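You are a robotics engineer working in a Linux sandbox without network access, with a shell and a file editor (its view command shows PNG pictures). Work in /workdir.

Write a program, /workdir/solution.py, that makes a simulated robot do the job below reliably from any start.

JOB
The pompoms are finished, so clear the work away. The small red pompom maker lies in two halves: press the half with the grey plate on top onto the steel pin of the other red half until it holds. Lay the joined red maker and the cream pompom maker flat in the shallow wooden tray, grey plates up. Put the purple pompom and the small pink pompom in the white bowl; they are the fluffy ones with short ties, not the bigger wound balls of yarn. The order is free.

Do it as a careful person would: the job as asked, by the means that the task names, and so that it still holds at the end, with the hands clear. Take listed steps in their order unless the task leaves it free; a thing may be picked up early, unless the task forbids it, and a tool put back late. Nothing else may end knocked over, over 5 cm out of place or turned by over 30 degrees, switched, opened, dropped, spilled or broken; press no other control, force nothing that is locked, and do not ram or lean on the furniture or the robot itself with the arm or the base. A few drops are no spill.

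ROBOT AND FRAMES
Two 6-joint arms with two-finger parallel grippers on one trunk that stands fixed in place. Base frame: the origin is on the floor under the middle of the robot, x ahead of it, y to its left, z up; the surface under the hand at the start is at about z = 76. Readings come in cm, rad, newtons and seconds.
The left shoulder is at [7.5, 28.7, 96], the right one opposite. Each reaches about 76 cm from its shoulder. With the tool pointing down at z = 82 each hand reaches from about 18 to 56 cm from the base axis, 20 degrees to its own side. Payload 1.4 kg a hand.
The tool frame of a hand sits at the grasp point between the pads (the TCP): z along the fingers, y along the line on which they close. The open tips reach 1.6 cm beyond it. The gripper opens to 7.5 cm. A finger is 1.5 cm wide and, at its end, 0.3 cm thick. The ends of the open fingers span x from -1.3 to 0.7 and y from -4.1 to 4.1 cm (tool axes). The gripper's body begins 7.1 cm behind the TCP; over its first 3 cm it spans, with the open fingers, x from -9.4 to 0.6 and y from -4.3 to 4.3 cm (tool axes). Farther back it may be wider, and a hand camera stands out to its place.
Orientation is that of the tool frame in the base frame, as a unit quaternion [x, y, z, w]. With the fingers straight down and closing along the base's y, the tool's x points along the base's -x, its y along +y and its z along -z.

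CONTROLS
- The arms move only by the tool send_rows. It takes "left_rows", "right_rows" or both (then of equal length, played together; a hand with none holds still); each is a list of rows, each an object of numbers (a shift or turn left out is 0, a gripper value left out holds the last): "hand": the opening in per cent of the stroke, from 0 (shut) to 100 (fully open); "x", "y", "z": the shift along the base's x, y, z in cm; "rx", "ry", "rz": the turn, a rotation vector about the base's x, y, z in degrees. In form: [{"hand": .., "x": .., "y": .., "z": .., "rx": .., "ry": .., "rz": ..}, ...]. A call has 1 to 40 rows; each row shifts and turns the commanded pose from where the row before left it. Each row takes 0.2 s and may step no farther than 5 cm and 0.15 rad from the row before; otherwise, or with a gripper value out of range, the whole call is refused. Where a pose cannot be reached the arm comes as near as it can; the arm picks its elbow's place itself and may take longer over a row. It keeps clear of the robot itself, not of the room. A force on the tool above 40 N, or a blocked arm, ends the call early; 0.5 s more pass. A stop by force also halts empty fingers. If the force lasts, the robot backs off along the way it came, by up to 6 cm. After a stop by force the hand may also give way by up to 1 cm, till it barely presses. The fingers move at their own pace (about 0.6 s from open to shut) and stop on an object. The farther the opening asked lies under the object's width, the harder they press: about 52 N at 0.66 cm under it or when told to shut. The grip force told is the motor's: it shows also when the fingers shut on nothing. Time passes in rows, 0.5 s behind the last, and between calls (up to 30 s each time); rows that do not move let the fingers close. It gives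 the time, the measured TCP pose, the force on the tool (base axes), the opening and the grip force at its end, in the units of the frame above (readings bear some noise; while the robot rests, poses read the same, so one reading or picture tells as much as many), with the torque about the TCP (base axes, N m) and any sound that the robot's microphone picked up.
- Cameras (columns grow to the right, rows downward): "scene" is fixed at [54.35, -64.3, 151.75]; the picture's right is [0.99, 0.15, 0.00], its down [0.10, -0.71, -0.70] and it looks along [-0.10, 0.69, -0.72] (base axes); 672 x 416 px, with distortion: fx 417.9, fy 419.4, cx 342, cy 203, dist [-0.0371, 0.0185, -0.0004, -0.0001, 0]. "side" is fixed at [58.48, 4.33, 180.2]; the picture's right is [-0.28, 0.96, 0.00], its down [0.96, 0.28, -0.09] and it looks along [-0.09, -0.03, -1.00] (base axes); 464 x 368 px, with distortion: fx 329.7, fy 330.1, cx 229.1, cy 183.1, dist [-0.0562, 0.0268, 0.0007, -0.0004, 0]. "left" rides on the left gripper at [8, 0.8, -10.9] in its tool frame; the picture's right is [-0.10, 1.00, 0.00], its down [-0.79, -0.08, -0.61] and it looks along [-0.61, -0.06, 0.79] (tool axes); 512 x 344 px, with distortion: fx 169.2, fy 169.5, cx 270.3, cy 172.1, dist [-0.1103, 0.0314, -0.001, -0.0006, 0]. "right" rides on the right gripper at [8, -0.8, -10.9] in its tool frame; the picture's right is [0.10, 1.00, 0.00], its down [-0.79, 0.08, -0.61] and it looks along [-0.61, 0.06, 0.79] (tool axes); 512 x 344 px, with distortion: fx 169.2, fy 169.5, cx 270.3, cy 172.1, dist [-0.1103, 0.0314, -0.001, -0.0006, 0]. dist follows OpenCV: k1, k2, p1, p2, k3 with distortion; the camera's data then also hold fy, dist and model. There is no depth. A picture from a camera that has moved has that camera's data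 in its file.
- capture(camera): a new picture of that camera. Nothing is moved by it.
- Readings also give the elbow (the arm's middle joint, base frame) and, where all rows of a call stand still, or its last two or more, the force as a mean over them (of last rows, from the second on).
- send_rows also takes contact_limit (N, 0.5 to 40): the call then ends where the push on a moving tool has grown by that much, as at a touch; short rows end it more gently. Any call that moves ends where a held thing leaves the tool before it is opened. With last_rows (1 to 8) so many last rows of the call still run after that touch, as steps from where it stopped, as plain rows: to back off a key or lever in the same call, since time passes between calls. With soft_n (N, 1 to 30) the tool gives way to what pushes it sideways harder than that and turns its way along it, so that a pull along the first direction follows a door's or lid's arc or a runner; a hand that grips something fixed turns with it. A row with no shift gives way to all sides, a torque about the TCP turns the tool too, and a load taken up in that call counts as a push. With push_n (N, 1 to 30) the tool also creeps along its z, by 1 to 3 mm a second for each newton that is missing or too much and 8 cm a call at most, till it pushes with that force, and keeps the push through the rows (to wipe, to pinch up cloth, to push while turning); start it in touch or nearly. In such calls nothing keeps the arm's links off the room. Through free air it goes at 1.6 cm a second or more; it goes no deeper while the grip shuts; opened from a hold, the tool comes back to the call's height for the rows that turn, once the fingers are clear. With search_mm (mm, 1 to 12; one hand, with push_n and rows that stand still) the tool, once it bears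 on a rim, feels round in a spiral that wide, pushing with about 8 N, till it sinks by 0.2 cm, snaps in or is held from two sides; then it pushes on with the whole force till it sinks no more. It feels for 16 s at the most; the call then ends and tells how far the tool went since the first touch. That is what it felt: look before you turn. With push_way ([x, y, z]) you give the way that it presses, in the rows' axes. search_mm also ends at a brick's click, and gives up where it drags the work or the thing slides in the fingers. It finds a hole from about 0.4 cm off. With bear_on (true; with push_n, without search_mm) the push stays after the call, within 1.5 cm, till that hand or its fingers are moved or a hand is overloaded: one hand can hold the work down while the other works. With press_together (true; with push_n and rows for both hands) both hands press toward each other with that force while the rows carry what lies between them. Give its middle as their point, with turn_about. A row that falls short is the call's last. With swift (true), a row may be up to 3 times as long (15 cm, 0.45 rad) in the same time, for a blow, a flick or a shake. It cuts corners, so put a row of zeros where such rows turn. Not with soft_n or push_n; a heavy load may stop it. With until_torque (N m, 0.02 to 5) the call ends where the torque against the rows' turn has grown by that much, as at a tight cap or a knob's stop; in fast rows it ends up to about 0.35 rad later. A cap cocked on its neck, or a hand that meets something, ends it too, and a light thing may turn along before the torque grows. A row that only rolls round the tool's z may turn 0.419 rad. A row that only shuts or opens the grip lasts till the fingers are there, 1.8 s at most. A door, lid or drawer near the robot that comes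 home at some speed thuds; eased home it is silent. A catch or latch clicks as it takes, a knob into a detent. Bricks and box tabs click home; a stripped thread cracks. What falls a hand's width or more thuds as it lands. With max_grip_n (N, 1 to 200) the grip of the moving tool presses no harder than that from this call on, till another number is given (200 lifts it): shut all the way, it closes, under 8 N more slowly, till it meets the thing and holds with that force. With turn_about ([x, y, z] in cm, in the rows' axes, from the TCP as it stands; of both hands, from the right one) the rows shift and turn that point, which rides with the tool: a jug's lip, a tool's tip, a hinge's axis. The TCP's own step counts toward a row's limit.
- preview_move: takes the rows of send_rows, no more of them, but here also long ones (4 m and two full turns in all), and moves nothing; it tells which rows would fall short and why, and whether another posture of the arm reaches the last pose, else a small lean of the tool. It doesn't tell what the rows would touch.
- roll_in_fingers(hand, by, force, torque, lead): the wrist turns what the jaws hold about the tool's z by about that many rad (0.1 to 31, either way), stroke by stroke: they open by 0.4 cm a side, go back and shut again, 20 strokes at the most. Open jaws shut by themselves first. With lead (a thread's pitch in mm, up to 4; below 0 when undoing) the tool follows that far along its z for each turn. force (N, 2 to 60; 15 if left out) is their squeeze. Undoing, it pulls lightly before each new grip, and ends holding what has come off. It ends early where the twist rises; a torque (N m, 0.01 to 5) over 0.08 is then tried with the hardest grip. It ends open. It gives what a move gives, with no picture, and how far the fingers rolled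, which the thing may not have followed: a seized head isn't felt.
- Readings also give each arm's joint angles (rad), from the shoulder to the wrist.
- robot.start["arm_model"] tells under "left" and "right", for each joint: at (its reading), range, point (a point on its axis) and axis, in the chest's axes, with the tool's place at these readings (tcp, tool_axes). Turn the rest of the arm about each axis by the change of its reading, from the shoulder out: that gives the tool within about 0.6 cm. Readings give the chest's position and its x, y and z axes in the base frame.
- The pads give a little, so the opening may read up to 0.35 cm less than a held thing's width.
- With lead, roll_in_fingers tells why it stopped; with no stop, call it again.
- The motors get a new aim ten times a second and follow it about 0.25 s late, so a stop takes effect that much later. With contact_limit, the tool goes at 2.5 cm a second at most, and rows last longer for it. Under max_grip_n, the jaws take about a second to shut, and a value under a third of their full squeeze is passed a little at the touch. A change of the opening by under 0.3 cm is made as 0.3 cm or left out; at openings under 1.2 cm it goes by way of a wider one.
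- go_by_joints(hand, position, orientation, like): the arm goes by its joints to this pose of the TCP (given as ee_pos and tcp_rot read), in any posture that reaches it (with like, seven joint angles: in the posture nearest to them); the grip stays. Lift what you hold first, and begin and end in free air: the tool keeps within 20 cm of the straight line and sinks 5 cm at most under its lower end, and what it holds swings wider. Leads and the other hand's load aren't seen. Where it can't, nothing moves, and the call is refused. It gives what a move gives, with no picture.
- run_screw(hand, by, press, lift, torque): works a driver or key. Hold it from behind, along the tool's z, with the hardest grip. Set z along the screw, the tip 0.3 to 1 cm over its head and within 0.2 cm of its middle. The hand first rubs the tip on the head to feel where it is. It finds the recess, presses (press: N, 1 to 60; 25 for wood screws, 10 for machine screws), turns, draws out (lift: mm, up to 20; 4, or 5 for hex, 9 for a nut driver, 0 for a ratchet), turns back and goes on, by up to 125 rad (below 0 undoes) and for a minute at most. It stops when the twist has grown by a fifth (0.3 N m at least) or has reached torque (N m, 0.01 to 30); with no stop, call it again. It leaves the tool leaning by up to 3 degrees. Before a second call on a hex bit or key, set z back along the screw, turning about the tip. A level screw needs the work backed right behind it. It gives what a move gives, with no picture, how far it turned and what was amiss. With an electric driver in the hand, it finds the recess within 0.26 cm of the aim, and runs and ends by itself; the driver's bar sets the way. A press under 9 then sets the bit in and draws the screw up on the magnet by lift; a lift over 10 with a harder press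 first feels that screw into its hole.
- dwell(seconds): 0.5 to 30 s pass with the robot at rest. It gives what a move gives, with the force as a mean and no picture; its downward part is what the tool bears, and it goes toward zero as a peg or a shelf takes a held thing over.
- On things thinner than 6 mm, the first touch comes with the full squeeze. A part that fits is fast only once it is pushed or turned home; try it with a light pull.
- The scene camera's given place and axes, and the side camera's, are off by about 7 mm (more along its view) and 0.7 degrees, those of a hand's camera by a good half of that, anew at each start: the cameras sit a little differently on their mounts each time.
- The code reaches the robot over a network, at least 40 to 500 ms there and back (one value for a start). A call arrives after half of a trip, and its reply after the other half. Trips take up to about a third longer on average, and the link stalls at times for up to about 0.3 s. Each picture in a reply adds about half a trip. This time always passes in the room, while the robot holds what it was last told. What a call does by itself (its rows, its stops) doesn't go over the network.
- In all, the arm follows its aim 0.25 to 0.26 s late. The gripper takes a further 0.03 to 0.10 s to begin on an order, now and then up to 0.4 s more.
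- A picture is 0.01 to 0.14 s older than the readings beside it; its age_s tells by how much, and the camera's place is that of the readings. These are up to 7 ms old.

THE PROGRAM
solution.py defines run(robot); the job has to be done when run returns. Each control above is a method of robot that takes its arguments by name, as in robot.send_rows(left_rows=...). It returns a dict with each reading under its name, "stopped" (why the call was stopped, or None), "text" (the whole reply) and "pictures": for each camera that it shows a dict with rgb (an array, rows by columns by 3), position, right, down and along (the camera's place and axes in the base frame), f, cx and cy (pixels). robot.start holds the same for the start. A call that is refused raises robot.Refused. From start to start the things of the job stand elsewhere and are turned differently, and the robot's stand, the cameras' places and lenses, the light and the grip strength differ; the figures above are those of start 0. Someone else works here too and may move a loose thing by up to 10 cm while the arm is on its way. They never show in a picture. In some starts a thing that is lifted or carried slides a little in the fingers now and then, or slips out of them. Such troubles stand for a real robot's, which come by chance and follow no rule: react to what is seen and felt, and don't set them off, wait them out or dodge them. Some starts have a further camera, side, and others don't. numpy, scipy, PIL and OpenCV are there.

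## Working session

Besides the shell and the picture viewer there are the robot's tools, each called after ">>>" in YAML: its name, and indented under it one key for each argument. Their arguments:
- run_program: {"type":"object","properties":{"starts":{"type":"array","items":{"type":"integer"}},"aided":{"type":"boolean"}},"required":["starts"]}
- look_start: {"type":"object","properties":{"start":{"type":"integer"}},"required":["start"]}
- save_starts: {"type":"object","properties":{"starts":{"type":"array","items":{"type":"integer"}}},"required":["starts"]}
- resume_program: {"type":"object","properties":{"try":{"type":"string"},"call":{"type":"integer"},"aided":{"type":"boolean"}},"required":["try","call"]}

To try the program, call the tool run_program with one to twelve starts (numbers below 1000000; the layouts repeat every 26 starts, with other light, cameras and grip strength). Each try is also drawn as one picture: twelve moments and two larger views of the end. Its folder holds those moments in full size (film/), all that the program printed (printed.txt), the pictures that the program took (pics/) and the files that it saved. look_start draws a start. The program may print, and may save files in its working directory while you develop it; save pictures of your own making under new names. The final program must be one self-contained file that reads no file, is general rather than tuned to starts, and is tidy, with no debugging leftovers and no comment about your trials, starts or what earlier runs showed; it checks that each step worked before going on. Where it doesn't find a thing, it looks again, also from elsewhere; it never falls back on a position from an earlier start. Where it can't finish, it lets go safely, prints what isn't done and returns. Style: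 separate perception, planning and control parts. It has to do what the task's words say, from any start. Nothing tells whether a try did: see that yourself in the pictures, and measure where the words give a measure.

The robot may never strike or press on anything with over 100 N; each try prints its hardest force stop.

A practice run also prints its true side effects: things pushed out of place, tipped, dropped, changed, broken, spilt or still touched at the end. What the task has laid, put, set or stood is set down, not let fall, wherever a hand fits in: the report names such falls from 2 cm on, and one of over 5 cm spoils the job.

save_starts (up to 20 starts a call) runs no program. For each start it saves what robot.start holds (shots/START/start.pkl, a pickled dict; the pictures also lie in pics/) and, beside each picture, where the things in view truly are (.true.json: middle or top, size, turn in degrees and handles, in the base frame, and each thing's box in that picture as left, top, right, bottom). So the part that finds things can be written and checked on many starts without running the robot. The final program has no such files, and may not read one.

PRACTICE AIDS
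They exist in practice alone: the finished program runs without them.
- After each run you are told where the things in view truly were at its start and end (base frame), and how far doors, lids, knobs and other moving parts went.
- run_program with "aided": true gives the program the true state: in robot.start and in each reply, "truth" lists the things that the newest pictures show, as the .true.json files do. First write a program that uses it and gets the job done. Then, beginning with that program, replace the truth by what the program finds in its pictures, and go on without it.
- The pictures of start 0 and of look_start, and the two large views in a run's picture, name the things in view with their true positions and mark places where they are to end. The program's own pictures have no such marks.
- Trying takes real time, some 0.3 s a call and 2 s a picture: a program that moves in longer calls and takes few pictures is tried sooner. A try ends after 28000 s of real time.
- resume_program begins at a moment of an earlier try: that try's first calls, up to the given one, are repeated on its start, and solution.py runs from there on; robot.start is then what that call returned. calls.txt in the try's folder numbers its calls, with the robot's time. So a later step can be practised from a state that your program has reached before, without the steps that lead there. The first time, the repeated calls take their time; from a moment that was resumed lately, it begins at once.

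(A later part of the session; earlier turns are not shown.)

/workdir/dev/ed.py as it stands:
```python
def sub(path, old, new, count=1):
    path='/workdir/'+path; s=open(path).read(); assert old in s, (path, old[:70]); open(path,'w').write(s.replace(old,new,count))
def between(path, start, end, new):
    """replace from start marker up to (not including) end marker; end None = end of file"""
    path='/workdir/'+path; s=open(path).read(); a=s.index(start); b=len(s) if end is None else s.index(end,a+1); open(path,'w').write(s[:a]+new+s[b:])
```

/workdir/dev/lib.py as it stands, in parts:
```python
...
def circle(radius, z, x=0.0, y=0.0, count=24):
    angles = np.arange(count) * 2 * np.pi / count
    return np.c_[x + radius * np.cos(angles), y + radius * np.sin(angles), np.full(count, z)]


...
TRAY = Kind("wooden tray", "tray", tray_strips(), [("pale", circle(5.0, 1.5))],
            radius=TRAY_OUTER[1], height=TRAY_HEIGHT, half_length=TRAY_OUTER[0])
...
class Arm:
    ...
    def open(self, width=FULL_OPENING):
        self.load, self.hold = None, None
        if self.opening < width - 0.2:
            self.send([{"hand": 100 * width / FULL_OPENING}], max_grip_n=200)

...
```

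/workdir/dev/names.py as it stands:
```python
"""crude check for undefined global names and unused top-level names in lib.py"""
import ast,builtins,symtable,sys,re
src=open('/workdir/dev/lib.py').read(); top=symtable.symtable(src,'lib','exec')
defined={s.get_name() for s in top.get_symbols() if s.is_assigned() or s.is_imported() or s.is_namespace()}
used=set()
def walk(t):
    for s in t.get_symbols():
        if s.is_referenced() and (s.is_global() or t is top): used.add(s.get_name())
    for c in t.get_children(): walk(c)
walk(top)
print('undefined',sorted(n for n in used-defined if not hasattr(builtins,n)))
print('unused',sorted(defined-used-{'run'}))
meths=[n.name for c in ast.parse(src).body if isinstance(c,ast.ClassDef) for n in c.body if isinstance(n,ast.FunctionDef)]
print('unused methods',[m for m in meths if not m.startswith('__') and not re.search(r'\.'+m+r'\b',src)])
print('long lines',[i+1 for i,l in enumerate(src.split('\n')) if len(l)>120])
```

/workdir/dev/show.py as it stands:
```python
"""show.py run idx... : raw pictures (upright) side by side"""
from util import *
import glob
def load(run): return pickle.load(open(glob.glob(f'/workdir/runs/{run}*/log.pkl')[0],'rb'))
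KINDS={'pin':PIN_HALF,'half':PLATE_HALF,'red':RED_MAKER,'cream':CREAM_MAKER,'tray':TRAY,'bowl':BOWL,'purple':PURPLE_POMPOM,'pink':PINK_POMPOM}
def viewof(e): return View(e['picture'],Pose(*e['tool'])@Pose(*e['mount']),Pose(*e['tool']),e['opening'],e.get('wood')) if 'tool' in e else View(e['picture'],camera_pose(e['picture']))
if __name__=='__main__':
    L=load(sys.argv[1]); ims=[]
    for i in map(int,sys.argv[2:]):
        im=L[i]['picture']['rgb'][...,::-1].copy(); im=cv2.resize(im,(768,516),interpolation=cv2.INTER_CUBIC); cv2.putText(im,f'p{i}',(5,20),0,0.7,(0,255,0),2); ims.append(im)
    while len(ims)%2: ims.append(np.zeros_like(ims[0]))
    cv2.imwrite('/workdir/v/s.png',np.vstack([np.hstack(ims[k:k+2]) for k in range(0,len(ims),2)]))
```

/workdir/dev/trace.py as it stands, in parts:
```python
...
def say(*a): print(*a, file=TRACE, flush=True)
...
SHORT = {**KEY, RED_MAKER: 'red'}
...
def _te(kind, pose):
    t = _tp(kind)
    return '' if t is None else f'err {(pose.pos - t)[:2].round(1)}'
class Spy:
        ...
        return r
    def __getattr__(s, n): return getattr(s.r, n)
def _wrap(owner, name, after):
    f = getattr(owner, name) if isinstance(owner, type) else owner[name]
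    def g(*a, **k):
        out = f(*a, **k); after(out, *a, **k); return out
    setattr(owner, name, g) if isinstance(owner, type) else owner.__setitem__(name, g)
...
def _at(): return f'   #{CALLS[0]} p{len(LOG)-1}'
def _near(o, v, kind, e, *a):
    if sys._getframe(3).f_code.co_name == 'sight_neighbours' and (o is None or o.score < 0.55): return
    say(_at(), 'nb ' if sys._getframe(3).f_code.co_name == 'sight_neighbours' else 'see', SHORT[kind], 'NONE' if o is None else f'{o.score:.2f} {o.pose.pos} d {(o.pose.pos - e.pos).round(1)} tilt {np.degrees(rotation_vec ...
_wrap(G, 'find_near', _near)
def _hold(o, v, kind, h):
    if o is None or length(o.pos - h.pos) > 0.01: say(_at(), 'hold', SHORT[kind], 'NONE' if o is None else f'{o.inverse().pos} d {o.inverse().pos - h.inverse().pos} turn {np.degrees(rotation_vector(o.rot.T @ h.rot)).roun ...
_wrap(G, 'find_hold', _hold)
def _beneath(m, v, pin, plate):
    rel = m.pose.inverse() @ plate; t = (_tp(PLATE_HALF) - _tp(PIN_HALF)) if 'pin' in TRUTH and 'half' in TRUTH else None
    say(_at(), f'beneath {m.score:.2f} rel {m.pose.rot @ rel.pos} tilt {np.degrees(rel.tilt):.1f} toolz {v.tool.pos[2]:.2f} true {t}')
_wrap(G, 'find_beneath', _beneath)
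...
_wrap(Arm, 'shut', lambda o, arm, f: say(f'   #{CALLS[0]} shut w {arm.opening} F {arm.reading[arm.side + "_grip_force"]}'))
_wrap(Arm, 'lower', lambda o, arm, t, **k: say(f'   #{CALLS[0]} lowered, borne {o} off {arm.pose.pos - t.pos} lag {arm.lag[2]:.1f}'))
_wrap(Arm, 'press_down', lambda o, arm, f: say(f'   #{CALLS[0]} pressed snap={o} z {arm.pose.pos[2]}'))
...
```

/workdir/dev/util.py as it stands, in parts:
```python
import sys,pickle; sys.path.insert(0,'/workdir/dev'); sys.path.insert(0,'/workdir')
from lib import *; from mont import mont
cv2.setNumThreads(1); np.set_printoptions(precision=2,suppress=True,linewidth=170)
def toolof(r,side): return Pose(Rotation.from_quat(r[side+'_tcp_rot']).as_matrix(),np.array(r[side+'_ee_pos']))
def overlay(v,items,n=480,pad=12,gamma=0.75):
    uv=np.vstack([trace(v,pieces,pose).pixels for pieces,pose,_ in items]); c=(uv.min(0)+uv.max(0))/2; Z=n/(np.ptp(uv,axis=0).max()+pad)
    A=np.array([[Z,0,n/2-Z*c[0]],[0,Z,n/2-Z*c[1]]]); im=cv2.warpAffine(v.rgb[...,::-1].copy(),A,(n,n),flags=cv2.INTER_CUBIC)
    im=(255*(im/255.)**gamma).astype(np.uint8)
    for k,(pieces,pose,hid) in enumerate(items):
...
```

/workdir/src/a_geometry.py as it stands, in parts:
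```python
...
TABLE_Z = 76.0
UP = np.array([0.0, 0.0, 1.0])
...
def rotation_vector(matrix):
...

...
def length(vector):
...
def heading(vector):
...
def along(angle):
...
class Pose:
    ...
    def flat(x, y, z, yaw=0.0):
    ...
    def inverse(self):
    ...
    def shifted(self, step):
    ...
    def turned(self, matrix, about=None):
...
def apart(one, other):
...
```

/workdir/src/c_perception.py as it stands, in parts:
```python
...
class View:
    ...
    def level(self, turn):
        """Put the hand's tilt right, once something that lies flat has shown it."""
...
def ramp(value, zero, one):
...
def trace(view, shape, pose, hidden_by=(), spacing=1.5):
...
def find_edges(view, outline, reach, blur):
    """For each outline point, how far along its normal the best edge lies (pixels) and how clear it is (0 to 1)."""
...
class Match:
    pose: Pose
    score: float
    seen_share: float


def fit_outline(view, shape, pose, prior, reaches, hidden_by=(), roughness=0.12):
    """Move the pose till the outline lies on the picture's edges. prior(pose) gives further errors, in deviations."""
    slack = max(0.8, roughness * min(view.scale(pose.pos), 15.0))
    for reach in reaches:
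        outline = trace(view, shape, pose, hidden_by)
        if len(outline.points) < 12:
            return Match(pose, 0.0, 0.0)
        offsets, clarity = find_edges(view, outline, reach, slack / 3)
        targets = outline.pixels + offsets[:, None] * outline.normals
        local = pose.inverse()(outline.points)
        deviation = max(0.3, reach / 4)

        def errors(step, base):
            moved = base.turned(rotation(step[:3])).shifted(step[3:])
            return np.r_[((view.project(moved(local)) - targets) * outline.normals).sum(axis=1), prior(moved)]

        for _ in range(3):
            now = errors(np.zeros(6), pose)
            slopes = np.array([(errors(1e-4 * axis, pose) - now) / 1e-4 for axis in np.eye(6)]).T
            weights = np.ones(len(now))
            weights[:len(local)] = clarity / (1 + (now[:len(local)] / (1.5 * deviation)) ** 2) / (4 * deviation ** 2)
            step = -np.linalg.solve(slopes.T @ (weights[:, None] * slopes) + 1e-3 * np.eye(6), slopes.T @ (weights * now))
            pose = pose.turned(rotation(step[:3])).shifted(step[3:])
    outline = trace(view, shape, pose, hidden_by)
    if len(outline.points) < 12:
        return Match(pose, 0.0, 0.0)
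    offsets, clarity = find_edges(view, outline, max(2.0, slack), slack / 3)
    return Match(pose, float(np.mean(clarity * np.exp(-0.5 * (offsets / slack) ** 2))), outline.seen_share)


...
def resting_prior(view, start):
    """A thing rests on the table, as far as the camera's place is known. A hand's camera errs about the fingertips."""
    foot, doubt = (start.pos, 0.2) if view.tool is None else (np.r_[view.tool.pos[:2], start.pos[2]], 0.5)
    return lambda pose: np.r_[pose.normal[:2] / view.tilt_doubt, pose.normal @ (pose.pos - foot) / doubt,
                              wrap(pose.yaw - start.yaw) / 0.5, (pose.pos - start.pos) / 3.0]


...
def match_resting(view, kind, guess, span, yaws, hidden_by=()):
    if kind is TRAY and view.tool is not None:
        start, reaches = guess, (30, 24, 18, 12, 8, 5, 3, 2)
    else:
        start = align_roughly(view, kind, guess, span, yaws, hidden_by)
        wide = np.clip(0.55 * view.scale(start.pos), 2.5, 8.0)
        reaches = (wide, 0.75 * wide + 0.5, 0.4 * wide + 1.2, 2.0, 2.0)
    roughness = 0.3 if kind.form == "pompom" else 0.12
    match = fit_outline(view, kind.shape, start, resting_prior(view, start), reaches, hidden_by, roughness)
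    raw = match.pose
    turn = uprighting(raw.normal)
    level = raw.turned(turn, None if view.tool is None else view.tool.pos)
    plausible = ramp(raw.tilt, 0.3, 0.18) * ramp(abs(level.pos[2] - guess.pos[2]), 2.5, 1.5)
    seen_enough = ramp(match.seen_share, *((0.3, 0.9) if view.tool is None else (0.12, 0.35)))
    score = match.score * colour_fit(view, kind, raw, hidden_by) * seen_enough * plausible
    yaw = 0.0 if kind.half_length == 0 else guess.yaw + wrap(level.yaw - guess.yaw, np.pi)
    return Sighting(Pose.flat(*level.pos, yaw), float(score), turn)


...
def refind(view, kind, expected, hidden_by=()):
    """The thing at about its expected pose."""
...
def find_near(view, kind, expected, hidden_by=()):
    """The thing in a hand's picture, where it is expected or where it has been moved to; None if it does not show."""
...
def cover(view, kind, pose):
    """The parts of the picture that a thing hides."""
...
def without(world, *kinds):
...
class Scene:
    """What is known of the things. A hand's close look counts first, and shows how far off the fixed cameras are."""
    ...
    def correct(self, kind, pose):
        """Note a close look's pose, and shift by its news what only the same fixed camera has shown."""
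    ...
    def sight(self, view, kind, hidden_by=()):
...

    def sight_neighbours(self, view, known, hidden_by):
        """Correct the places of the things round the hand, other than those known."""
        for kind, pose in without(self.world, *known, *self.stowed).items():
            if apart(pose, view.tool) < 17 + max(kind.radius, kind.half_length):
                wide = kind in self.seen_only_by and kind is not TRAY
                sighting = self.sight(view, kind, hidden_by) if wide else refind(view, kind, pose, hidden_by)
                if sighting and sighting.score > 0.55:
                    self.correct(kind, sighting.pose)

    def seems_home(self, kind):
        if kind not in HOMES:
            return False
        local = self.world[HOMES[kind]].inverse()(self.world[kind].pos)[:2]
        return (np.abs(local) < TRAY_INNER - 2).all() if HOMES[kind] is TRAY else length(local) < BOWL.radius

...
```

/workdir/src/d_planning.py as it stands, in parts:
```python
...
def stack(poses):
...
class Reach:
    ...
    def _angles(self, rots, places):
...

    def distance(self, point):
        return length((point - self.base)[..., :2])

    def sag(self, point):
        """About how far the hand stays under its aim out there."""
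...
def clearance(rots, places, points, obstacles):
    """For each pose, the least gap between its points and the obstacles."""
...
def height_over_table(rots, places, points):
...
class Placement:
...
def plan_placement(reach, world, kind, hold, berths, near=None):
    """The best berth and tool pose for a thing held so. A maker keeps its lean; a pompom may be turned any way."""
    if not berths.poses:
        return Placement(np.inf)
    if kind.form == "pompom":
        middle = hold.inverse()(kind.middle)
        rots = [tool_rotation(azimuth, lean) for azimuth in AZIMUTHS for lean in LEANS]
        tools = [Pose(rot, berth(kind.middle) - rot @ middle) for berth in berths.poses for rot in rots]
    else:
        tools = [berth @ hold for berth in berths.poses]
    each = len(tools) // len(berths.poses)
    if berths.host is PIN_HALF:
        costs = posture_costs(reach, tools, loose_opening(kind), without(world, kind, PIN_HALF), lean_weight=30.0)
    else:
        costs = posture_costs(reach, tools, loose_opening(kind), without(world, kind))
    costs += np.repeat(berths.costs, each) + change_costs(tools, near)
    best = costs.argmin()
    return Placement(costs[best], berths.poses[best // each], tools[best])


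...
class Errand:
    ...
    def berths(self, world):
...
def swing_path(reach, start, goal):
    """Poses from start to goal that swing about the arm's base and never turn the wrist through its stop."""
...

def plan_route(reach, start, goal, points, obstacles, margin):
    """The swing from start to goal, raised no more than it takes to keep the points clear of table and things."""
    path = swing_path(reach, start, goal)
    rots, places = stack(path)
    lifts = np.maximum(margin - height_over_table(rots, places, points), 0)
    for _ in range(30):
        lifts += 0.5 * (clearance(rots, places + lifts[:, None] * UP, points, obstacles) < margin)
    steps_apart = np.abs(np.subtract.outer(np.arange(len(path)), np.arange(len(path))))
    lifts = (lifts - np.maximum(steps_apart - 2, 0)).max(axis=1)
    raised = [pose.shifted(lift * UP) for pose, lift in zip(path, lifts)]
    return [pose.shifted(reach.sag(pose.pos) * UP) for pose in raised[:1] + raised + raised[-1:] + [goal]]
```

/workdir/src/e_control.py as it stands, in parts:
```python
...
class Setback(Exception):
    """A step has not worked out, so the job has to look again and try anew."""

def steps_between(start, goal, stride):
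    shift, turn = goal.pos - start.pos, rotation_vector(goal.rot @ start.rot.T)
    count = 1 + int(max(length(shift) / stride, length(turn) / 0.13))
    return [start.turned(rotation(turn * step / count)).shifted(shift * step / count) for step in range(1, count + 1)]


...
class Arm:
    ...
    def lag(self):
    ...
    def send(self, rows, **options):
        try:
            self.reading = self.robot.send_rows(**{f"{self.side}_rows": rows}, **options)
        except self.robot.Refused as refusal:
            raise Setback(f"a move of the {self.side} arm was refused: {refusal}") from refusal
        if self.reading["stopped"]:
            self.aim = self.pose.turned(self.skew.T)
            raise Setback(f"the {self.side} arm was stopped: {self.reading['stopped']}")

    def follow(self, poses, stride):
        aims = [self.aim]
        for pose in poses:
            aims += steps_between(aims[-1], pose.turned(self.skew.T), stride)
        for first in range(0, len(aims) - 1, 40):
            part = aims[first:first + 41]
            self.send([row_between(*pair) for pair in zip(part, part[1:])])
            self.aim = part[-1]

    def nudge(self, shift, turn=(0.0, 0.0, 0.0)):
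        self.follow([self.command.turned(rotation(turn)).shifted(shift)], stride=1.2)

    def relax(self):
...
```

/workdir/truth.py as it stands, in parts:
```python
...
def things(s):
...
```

View /workdir/runs/010_start3/film.png

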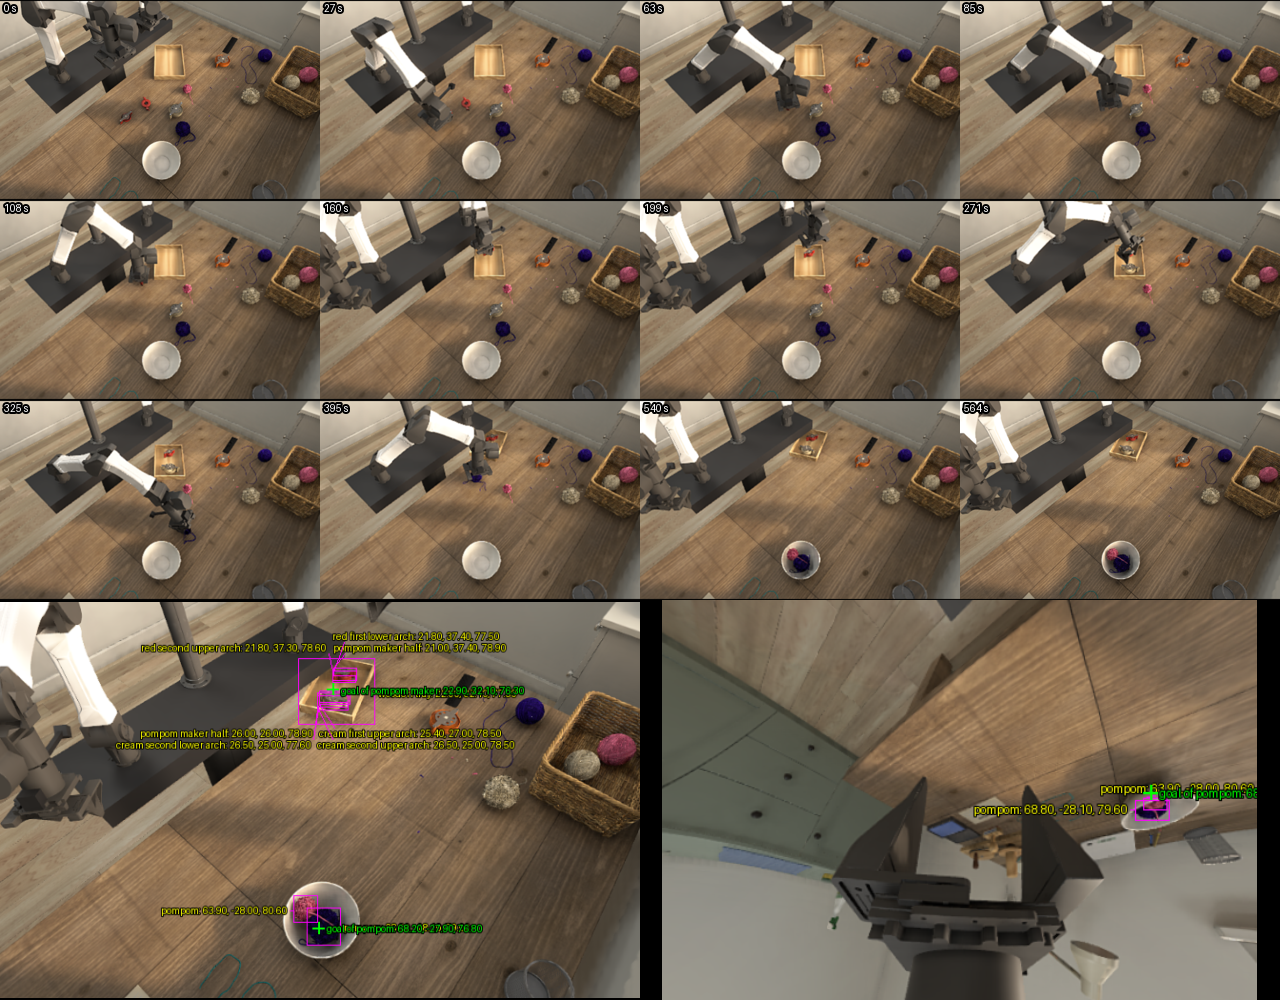

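```bash
cd /workdir && awk '$1>=211 && $1<=244' runs/010_start3/moves.txt | cut -c1-190; head -3 runs/010_start3/calls.txt | cut -c1-300; grep -n "^21[5-8]\b" runs/010_start3/calls.txt | cut -c1-300
```

```text
212 r rise<take pos [ 64.79 -10.    79.49] lag [-0.39 -0.36 -1.76] [-0.6  1.3 -0.2] F [-0.7, 0.6, -1.9] w 2.02 4.7 t 326.4
213 r rise<take pos [64.94 -9.91 80.87] lag [-0.24 -0.27 -1.54] [-0.3  1.1 -0.1] F [-5.2, -1.8, -1.2] w 2.02 4.9 t 327.5
215 r travel<carry pos [ 67.44 -11.01  84.87] lag [-15.57  23.33  -4.39] [  4.8 -39.4  13. ] F [-9.5, -3.4, 1.1] w 2.02 5.6 t 329.8
218 r travel<carry pos [33.6  11.05 78.22] lag [-7.49 26.09 -1.96] [  8.1 -51.6  11.4] F [5.3, 2.4, 3.7] w 1.68 7.4 t 337.1
220 r travel<carry pos [30.28 16.22 79.06] lag [-1.92 19.47 -0.93] [ 12.1 -50.6   1.5] F [-0.4, -7.0, 7.5] w 1.68 6.3 t 339.6
222 r travel<carry pos [30.27 16.23 79.06] lag [ 1.07 16.48 -0.95] [ 12.1 -50.6   1.5] F [0.3, -5.3, 7.5] w 1.67 7.2 t 341.4
224 r travel<carry pos [30.26 16.27 79.11] lag [ 1.06 16.52 -0.9 ] [ 11.6 -51.3   1.8] F [0.5, -4.3, 7.1] w 1.67 6.5 t 343.3
226 r travel<carry pos [30.26 16.28 79.11] lag [ 1.06 16.53 -0.9 ] [ 11.6 -51.3   1.8] F [0.8, -4.4, 7.9] w 1.67 6.9 t 345.2
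228 r lower<recover pos [30.26 16.28 79.11] lag [ 1.06 16.53  0.06] [ 11.6 -51.3   1.8] F [0.2, -5.0, 7.3] w 1.67 6.2 t 346.8
229 r lower<recover pos [30.26 16.28 79.11] lag [ 1.06 16.53  0.66] [ 11.6 -51.3   1.8] F [0.8, -4.4, 7.6] w 1.67 6.5 t 347.9
230 r lower<recover pos [30.26 16.28 79.11] lag [ 1.06 16.53  1.26] [ 11.6 -51.3   1.8] F [0.5, -4.6, 7.6] w 1.67 6.5 t 348.9
231 r lower<recover pos [30.26 16.29 79.11] lag [ 1.06 16.54  1.86] [ 11.6 -51.3   1.8] F [0.2, -3.5, 8.1] w 1.67 6.7 t 350.0
232 r relax<let_go pos [30.26 16.29 79.11] lag [0. 0. 0.] [ 0.  0. -0.] F [0.6, -4.2, 7.6] w 1.67 6.7 t 351.0
233 r open pos [30.28 16.61 79.28] lag [0.02 0.32 0.17] [ 1.  -0.   0.2] F [-0.1, -3.7, 6.8] w 6.54 0.1 t 352.5
234 r rise<let_go pos [30.28 16.62 79.28] lag [ 0.02  0.33 -8.6 ] [ 1.  -0.   0.2] F [0.4, -3.6, 7.4] w 6.54 0.0 t 353.5
235 r open pos [30.3  16.58 79.33] lag [ 0.04  0.29 -8.55] [ 1.1 -0.2 -0. ] F [1.6, -4.2, 5.8] w 7.46 0.0 t 354.8
236 r relax<recover pos [30.3  16.59 79.33] lag [0.   0.01 0.  ] [-0.1  0.1 -0.1] F [-0.5, -5.0, 6.3] w 7.46 0.2 t 355.9
236 r open pos [30.3  16.59 79.33] lag [0.   0.01 0.  ] [-0.1  0.1 -0.1] F [-0.5, -5.0, 6.3] w 7.46 0.2 t 355.9
237 r rise<recover pos [30.3  16.59 79.33] lag [ 0.    0.01 -8.6 ] [-0.1  0.1 -0.1] F [0.4, -5.0, 6.5] w 7.46 0.1 t 356.9
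237 r open pos [30.3  16.59 79.33] lag [ 0.    0.01 -8.6 ] [-0.1  0.1 -0.1] F [0.4, -5.0, 6.5] w 7.46 0.1 t 356.9
238 l relax<recover pos [23.6  46.36 97.85] lag [-0.11 -0.11 -0.12] [-0.2  0.1  0.1] F [-1.1, -1.4, -1.1] w 7.5 0.0 t 358.0
238 l open pos [23.6  46.36 97.85] lag [-0.11 -0.11 -0.12] [-0.2  0.1  0.1] F [-1.1, -1.4, -1.1] w 7.5 0.0 t 358.0
240 r relax<recover pos [37.84  6.56 78.39] lag [-0.01  0.   -0.01] [-0.1 -0.  -0.1] F [-0.2, -0.4, -0.1] w 7.5 0.0 t 361.8
240 r open pos [37.84  6.56 78.39] lag [-0.01  0.   -0.01] [-0.1 -0.  -0.1] F [-0.2, -0.4, -0.1] w 7.5 0.0 t 361.8
241 r rise<recover pos [37.63  6.12 85.96] lag [-0.22 -0.44 -1.03] [-1.4  0.9  0. ] F [0.1, -1.0, -1.9] w 7.5 0.1 t 364.4
242 r rise<recover pos [37.58  6.05 86.28] lag [-0.27 -0.51 -1.14] [-1.3  0.9  0.1] F [0.8, -0.4, -2.7] w 7.5 0.0 t 365.4
242 r open pos [37.58  6.05 86.28] lag [-0.27 -0.51 -1.14] [-1.3  0.9  0.1] F [0.8, -0.4, -2.7] w 7.5 0.0 t 365.4
243 l relax<recover pos [23.6  46.35 97.82] lag [ 0.   -0.01 -0.03] [ 0.1  0.1 -0.1] F [2.4, 2.7, 2.1] w 7.5 0.0 t 366.5
243 l open pos [23.6  46.35 97.82] lag [ 0.   -0.01 -0.03] [ 0.1  0.1 -0.1] F [2.4, 2.7, 2.1] w 7.5 0.0 t 366.5
244 r travel<park pos [ 23.38 -46.54  97.52] lag [-0.17 -0.17 -0.48] [-0.1  1.3  0.1] F [0.8, 0.2, -0.8] w 7.5 0.0 t 373.8
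1 5.0 s send_rows
2 10.2 s send_rows
3 10.6 s capture
215:215 329.8 s send_rows
216:216 330.1 s capture
217:217 330.8 s capture
218:218 337.1 s send_rows
```

```bash
cd /workdir/dev && python3 show.py 010 35 37 17 8 && python3 -c "
import pickle
st=pickle.load(open('/workdir/shots/3/start.pkl','rb'))
print(list(st)); print(st['arm_model']['right']); print(st['text'][:1500])"
```

```text
['stopped', 'text', 'time_s', 'left_ee_pos', 'left_tcp_rot', 'left_contact_force', 'left_torque', 'left_grip_width', 'left_grip_force', 'left_joint angles', 'left_elbow', 'right_ee_pos', 'right_tcp_rot', 'right_contact_force', 'right_torque', 'right_grip_width', 'right_grip_force', 'right_joint angles', 'right_elbow', 'chest position', 'chest axes', 'pictures', 'arm_model']
{'at': [0.49114, 0.19338, 0.0, 1.45595, 1.48754, 1.56277, 0.48799], 'range': [[-2.58309, 3.01942], [-1.53589, 2.05949], [0.0, 0.0], [0.03491, 3.05433], [-1.53589, 1.53589], [0.03491, 3.10669], [-2.05949, 2.05949]], 'point': [[6.0, -30.0, -4.09], [7.76, -29.05, 0.0], [7.76, -29.05, 0.0], [12.24, -26.66, 25.91], [34.19, -14.92, 29.97], [37.7, -13.05, 22.59], [34.22, -14.88, 19.04]], 'axis': [[0.0, 0.0, 1.0], [-0.4716, 0.8818, 0.0], [0.0, 0.0, 0.0], [-0.4716, 0.8818, 0.0], [-0.4716, 0.8818, 0.0], [-0.8818, -0.4715, -0.0047], [0.0004, 0.0092, -1.0]], 'slides': [False, False, False, False, False, False, False], 'tcp': [29.83, -14.77, 5.94], 'tool_axes': [[-1.0, -0.0031, -0.0004], [-0.0031, 1.0, 0.0092], [0.0004, 0.0092, -1.0]]}
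time_s: 0.0
left_ee_pos: [24.95, 10.79, 101.95]
left_tcp_rot: [0.002, 1.0, -0.005, -0.001]
left_contact_force: [0.5, 0.5, -0.4]
left_torque: [0.0, 0.02, -0.01]
left_grip_width: 7.5
left_grip_force: 0.2
left_joint angles: [0.684, 0.12, 0.0, 1.539, 1.477, 1.56, 0.681]
left_elbow: [9.99, 26.71, 122.21]
right_ee_pos: [29.82, -14.78, 101.94]
right_tcp_rot: [-0.002, 1.0, 0.004, 0.0]
right_contact_force: [-0.3, -0.1, -0.1]
right_torque: [0.04, 0.0, 0.04]
right_grip_width: 7.5
right_grip_force: 0.1
right_joint angles: [0.49, 0.194, 0.0, 1.456, 1.487, 1.562, 0.489]
right_elbow: [12.22, -26.7, 121.88]
chest position: [0.0, -0.01, 96.0]
chest axes: [[1.0, -0.0002, 0.0], [0.0002, 1.0, 0.0], [0.0, 0.0, 1.0]]
```

View /workdir/v/s.png

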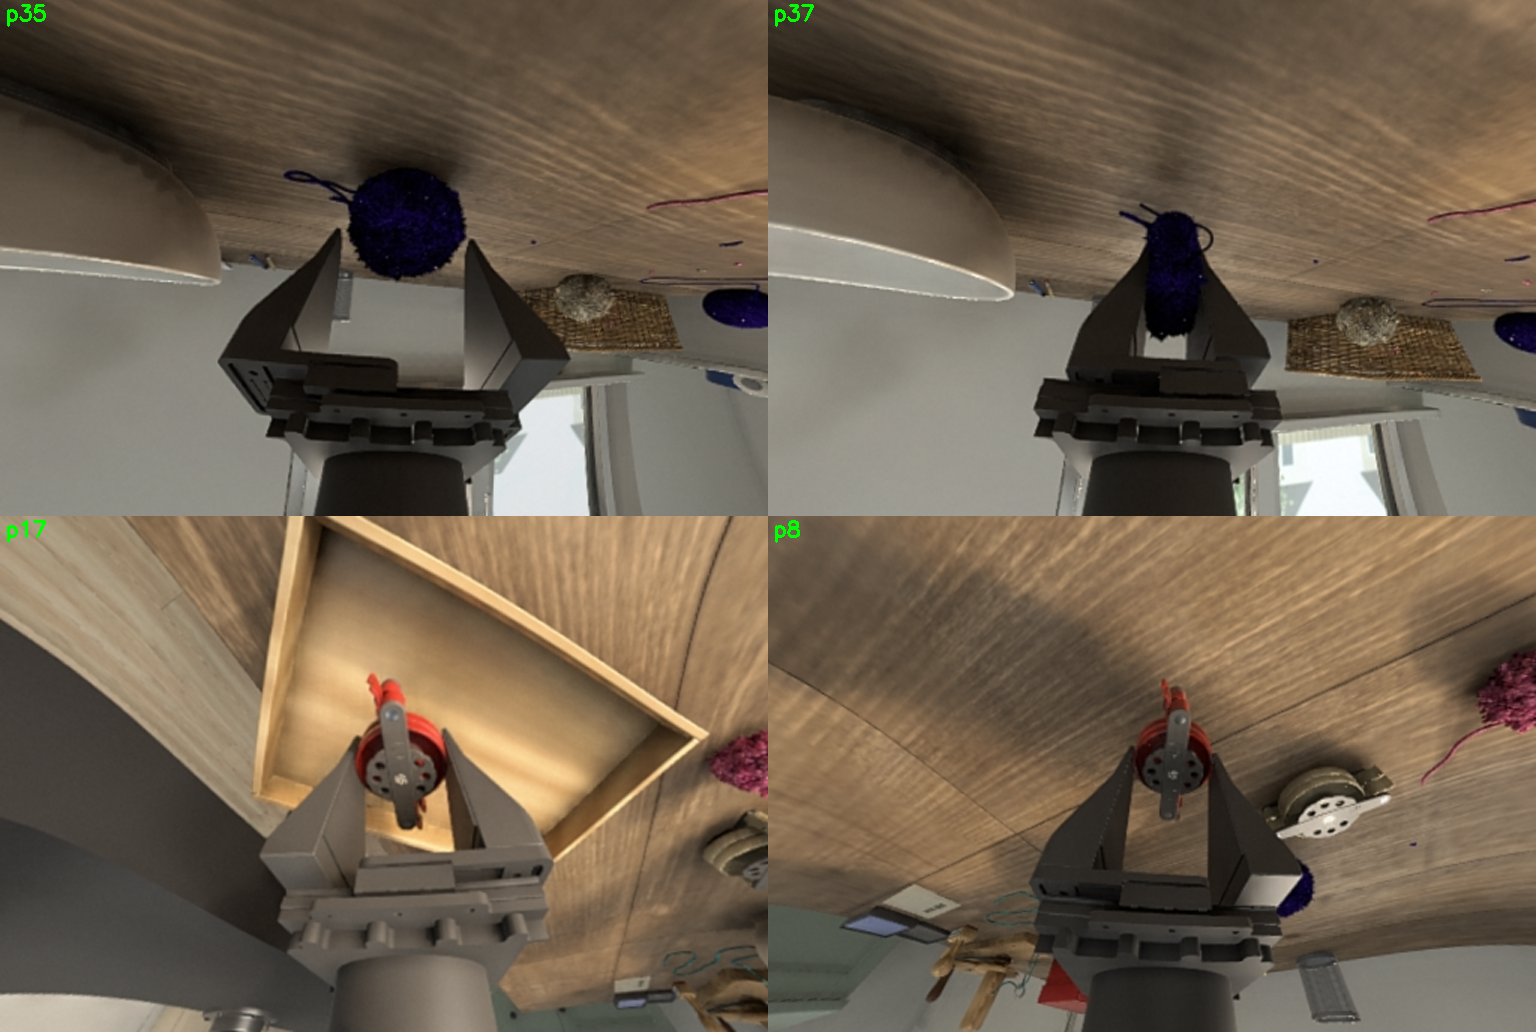

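```bash
cd /workdir/dev && python3 - <<'EOF'
from ed import *
P='src/c_perception.py'
sub(P,'''    foot, doubt = (start.pos, 0.2) if view.tool is None else (np.r_[view.tool.pos[:2], start.pos[2]], 0.5)
''','''    foot, doubt = (start.pos, 0.2) if view.tool is None else (np.r_[view.tool.pos[:2], TABLE_Z + 0.3], 0.5)
''')
sub(P,'''    score: float
    turn: np.ndarray
''','''    score: float
    seen_share: float
    turn: np.ndarray
''')
sub(P,'''    plausible = ramp(raw.tilt, 0.3, 0.18) * ramp(abs(level.pos[2] - guess.pos[2]), 2.5, 1.5)
''','''    plausible = ramp(raw.tilt, 0.3, 0.18) * np.interp(level.pos[2] - TABLE_Z, [-1.8, -0.8, 2.3, 3.3], [0, 1, 1, 0])
''')
sub(P,"float(score), turn)","float(score), match.seen_share, turn)")
between(P,'    def sight_neighbours(','    def seems_home(','''    def sight_neighbours(self, view, known, hidden_by):
        """Correct the places of the things round the hand, other than those known, where it has a good view of them."""
        for kind, pose in without(self.world, *known, *self.stowed).items():
            steep = view.camera.pos[2] - TABLE_Z - kind.height > 0.25 * apart(view.camera, pose)
            if steep and apart(pose, view.tool) < 17 + max(kind.radius, kind.half_length):
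                wide = kind in self.seen_only_by and kind is not TRAY
                sighting = self.sight(view, kind, hidden_by) if wide else refind(view, kind, pose, hidden_by)
                if sighting and sighting.score > 0.6 and sighting.seen_share > 0.65 and apart(sighting.pose, pose) < 12:
                    self.correct(kind, sighting.pose)

''')
D='src/d_planning.py'
sub(D,'''    return Placement(costs[best], berths.poses[best // each], tools[best])''','''    return Placement(costs[best], berths.poses[best // each], tools[best]) if costs[best] < np.inf else Placement(np.inf)''')
between(D,'def plan_route(',None,'''def plan_route(reach, start, goal, points, obstacles, margin):
    """The swing from start to goal, raised and drawn in no more than it takes to keep clear and within reach."""
    path = swing_path(reach, start, goal)
    rots, places = stack(path)
    inward = np.array([-along(heading(place - reach.base)) for place in places])
    sags = np.array([reach.sag(place) for place in places])
    lifts, pulls = np.maximum(margin - height_over_table(rots, places, points), 0), np.zeros(len(path))
    for _ in range(30):
        moved = places + np.outer(lifts, UP) + pulls[:, None] * inward
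        lifts += 0.5 * (clearance(rots, moved, points, obstacles) < margin)
        pulls += 0.3 * (reach.stretch(rots, moved + np.outer(sags, UP)) < 0.6)
    steps_apart = np.abs(np.subtract.outer(np.arange(len(path)), np.arange(len(path))))
    lifts = (lifts - np.maximum(steps_apart - 2, 0)).max(axis=1)
    route = [pose.shifted(shift) for pose, shift in zip(path, np.outer(lifts + sags, UP) + pulls[:, None] * inward)]
    return route + [route[-1].shifted(-lifts[-1] * UP)]
''')
sub(D,'''    def distance(self, point):''','''    def stretch(self, rots, places):
        """How much farther the arm could stretch."""
        return self._angles(rots, places)[1]

    def distance(self, point):''')
E='src/e_control.py'
sub(E,'''            raise Setback(f"the {self.side} arm was stopped: {self.reading['stopped']}")
''','''            raise Setback(f"the {self.side} arm was stopped: {self.reading['stopped']}")
        if "out of reach" in self.reading["text"]:
            self.aim_anew()
            raise OutOfReach(f"the {self.side} arm has fallen short")

    def aim_anew(self):
        """After a row has fallen short, the commanded pose is not known. Set it to where the hand is."""
        self.aim = self.pose.turned(self.skew.T)
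        position, orientation, joints = (self.reading[f"{self.side}_{name}"]
                                         for name in ("ee_pos", "tcp_rot", "joint angles"))
        with suppress(self.robot.Refused):
            self.reading = self.robot.go_by_joints(hand=self.side, position=position, orientation=orientation,
                                                   like=joints)
''')
sub(E,'''def steps_between(''','''class OutOfReach(Setback):
    """The arm has not got as far as it was told to."""


def steps_between(''')
sub(E,'''        for _ in range(3):
            if self.pose.pos[2] < goal - 0.3 and self.lag[2] > -3.0:
                self.nudge((goal - self.pose.pos[2] + max(self.lag[2] + 0.6, 0.0)) * UP)
''','''        for _ in range(3):
            if self.pose.pos[2] < goal - 0.3 and self.lag[2] > -3.0:
                shift = (goal - self.pose.pos[2] + max(self.lag[2] + 0.6, 0.0)) * UP
                self.nudge(shift + self.reach.draw_in(self.aim.shifted(shift)))
''')
sub(D,'''    def stretch(self, rots, places):
        """How much farther the arm could stretch."""
        return self._angles(rots, places)[1]
''','''    def draw_in(self, pose):
        """The shift toward the arm's base that brings a pose just beyond its stretch within it."""
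        stretch = self._angles(*stack([pose]))[1][0]
        return 1.1 * min(stretch - 0.6, 0.0) * along(heading(pose.pos - self.base))
''')
between(D,'def plan_route(',None,'''def plan_route(reach, start, goal, points, obstacles, margin):
    """The swing from start to goal, raised no more than it takes to keep the points clear of table and things."""
    path = swing_path(reach, start, goal)
    rots, places = stack(path)
    lifts = np.maximum(margin - height_over_table(rots, places, points), 0)
    for _ in range(30):
        lifts += 0.5 * (clearance(rots, places + lifts[:, None] * UP, points, obstacles) < margin)
    steps_apart = np.abs(np.subtract.outer(np.arange(len(path)), np.arange(len(path))))
    lifts = (lifts - np.maximum(steps_apart - 2, 0)).max(axis=1)
    route = [pose.shifted((lift + reach.sag(pose.pos)) * UP) for pose, lift in zip(path + [goal], [*lifts, 0.0])]
    return [pose.shifted(reach.draw_in(pose)) for pose in route[:1] + route]
''')
# trace: print refind-based neighbour corrections too
T='dev/trace.py'
between(T,'def _near(','def _hold(','''def _near(o, v, kind, e, *a):
    if sys._getframe(3).f_code.co_name == 'sight_neighbours': return
    say(_at(), 'see', SHORT[kind], 'NONE' if o is None else f'{o.score:.2f} s{o.seen_share:.1f} {o.pose.pos} d {(o.pose.pos - e.pos).round(1)} tilt {np.degrees(rotation_vector(o.turn))[:2].round(1)} {_te(kind, o.pose)}')
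_wrap(G, 'find_near', _near)
_correct = Scene.correct
def _corr(sc, kind, pose):
    if sys._getframe(1).f_code.co_name == 'sight_neighbours' and length(pose.pos - sc.world[kind].pos) > 1.5: say(_at(), 'nb ', SHORT[kind], f'{pose.pos} d {(pose.pos - sc.world[kind].pos).round(1)} {_te(kind, pose)}')
    _correct(sc, kind, pose)
Scene.correct = _corr
''')
sub(T,"    def __getattr__(s, n)","""    def go_by_joints(s, **kw):
        try: r = s.r.go_by_joints(**kw)
        except Exception as e: say('   GO REFUSED', str(e)[:200]); raise
        CALLS[0] += 1; say(f'   #{CALLS[0]} GO', kw['position'], r[kw['hand'] + '_ee_pos'], r['stopped']); return r
    def __getattr__(s, n)""")
sub(T,"_wrap(Arm, 'lower', lambda o, arm, t, **k: say(","_wrap(Arm, 'lower', lambda o, arm, t, **k: (o or length(arm.pose.pos - t.pos) > 0.35) and say(")
EOF
./build.sh dev/trace.py && python3 names.py
cat > t15.py <<'EOF'
"""refit kind in pictures: t15.py run kind idx..."""
from show import *
L=load(sys.argv[1]); kind=KINDS[sys.argv[2]]; ims=[]
for i in map(int,sys.argv[3:]):
    e=L[i]; v=viewof(e); W={k:Pose(*p) for k,p in e['world'].items()}; ex=W[sys.argv[2]]; ex=Pose.flat(*ex.pos[:2],max(ex.pos[2],75.7),ex.yaw)
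    hid=cover(v,KINDS[e['load']],v.tool@Pose(*e['hold']).inverse()) if e['load'] else []
    r=refind(v,kind,ex,hid); s=find_near(v,kind,ex,hid) or r; t=e['truth'].get(sys.argv[2])
    print(i,'refind',round(r.score,2),r.pose.pos,'near',round(s.score,2),round(s.seen_share,2),s.pose.pos,np.degrees(rotation_vector(s.turn)),'true',t and t.get('centre',t.get('top')),'cam',v.camera.pos)
    raw=s.pose.turned(s.turn.T,v.tool.pos); o=trace(v,kind.shape,raw,hid); off,cl=find_edges(v,o,2,0.6)
    im=cv2.resize(v.rgb[...,::-1].copy(),None,fx=1.5,fy=1.5,interpolation=cv2.INTER_CUBIC)
    for a,c in zip(o.pixels,cl*np.exp(-0.5*(off/1.8)**2)): cv2.circle(im,tuple(np.round(a*1.5+0.25).astype(int)),1,(0,255,0) if c>0.5 else (0,0,255),-1)
    cv2.putText(im,f'p{i} {s.score:.2f}',(5,20),0,0.7,(0,255,0),2); ims.append(im)
while len(ims)%2: ims.append(np.zeros_like(ims[0]))
cv2.imwrite('/workdir/v/s.png',np.vstack([np.hstack(ims[k:k+2]) for k in range(0,len(ims),2)]))
EOF
python3 t15.py 010 tray 17 18 && cp ../v/s.png ../v/s1.png && python3 t15.py 010 bowl 50 58 && python3 -c "
import cv2,numpy as np
cv2.imwrite('/workdir/v/s.png',np.vstack([cv2.imread('/workdir/v/s1.png'),cv2.imread('/workdir/v/s.png')]))"
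```

```text
undefined []
unused []
unused methods []
long lines [532, 1173, 1415, 1510]
17 refind 0.64 [32.76 19.86 75.88] near 0.67 0.52 [36.56 15.76 75.55] [-4.36 -4.39  0.  ] true [32.8, 19.9, 77.5] cam [32.02 29.87 91.85]
18 refind 0.34 [36.1  15.71 74.87] near 0.62 0.58 [32.73 19.48 75.87] [1.36 0.02 0.  ] true [32.8, 19.9, 77.5] cam [35.67 26.96 91.6 ]
50 refind 0.39 [ 69.56 -27.88  76.62] near 0.49 0.61 [ 67.78 -28.8   76.77] [-4.5   1.98  0.  ] true [68.4, -27.8, 76.8] cam [ 56.81 -27.93  89.33]
58 refind 0.37 [ 69.51 -27.94  76.72] near 0.86 0.83 [ 68.56 -27.8   76.39] [0.47 1.54 0.  ] true [68.2, -27.9, 76.8] cam [ 51.26 -29.    91.36]
```

View /workdir/v/s.png

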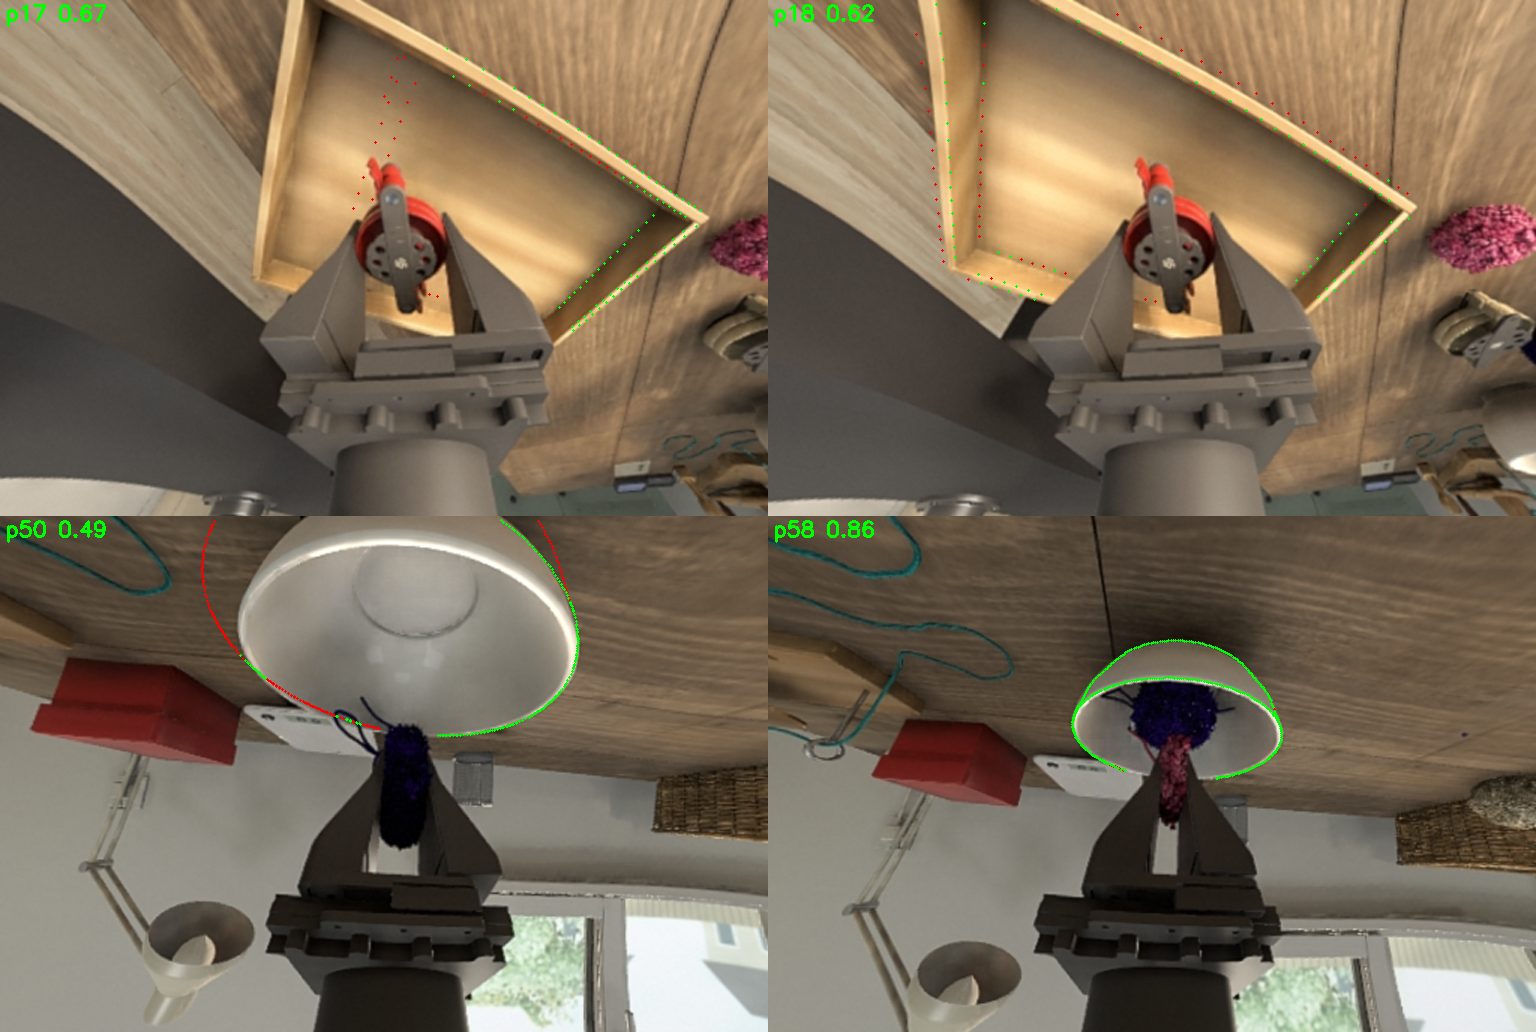

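```bash
cd /workdir/dev && cat > t16.py <<'EOF'
from show import *
L=load('010'); ims=[]
for i in (18,19,21,28):
    e=L[i]; v=viewof(e); t=e['truth']['tray']; ex=Pose.flat(*t['centre'][:2],76,np.radians(t['yaw']))
    hid=cover(v,KINDS[e['load']],v.tool@Pose(*e['hold']).inverse()) if e['load'] else []
    for reaches in [(30,24,18,12,8,5,3,2),(20,14,10,8,8,6,6,4,4,3,2,2)]:
        m=fit_outline(v,TRAY.shape,ex,resting_prior(v,ex),reaches,hid); print(i,round(m.score,2),m.pose.pos,np.degrees(m.pose.yaw).round(1),np.degrees(m.pose.tilt).round(1),t['size'],t['yaw'])
    if i in (18,19):
        o=trace(v,TRAY.shape,m.pose,hid); Z=3; im=cv2.resize(v.rgb[:230,80:500,::-1].copy(),None,fx=Z,fy=Z,interpolation=cv2.INTER_CUBIC)
        for a,n,ed in zip(o.pixels,o.normals,o.edges):
            p=(a-[80,0]+0.5)*Z-0.5; col=(255,0,0) if ed[0] else (0,0,255); cv2.circle(im,tuple(np.round(p).astype(int)),2,col,-1); cv2.line(im,tuple(np.round(p).astype(int)),tuple(np.round(p+6*n).astype(int)),col,1)
        ims.append(im)
cv2.imwrite('/workdir/v/s.png',np.vstack(ims))
EOF
python3 t16.py
```

```text
18 0.62 [32.73 19.36 75.89] -47.0 1.4 [26.0, 17.0, 3.0] -49.0
18 0.62 [32.73 19.37 75.9 ] -47.0 1.5 [26.0, 17.0, 3.0] -49.0
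19 0.66 [32.6  19.53 75.98] -47.0 2.6 [26.0, 17.0, 3.0] -49.0
19 0.67 [32.58 19.54 75.93] -46.9 3.0 [26.0, 17.0, 3.0] -49.0
21 0.66 [32.66 19.09 75.99] -46.8 1.4 [26.0, 17.0, 3.0] -49.0
21 0.68 [32.65 19.07 76.01] -46.7 0.8 [26.0, 17.0, 3.0] -49.0
28 0.79 [33.18 20.81 76.72] -48.0 3.6 [26.0, 17.0, 3.0] -49.0
28 0.79 [33.21 20.87 76.72] -48.6 3.4 [26.0, 17.0, 3.0] -49.0
```

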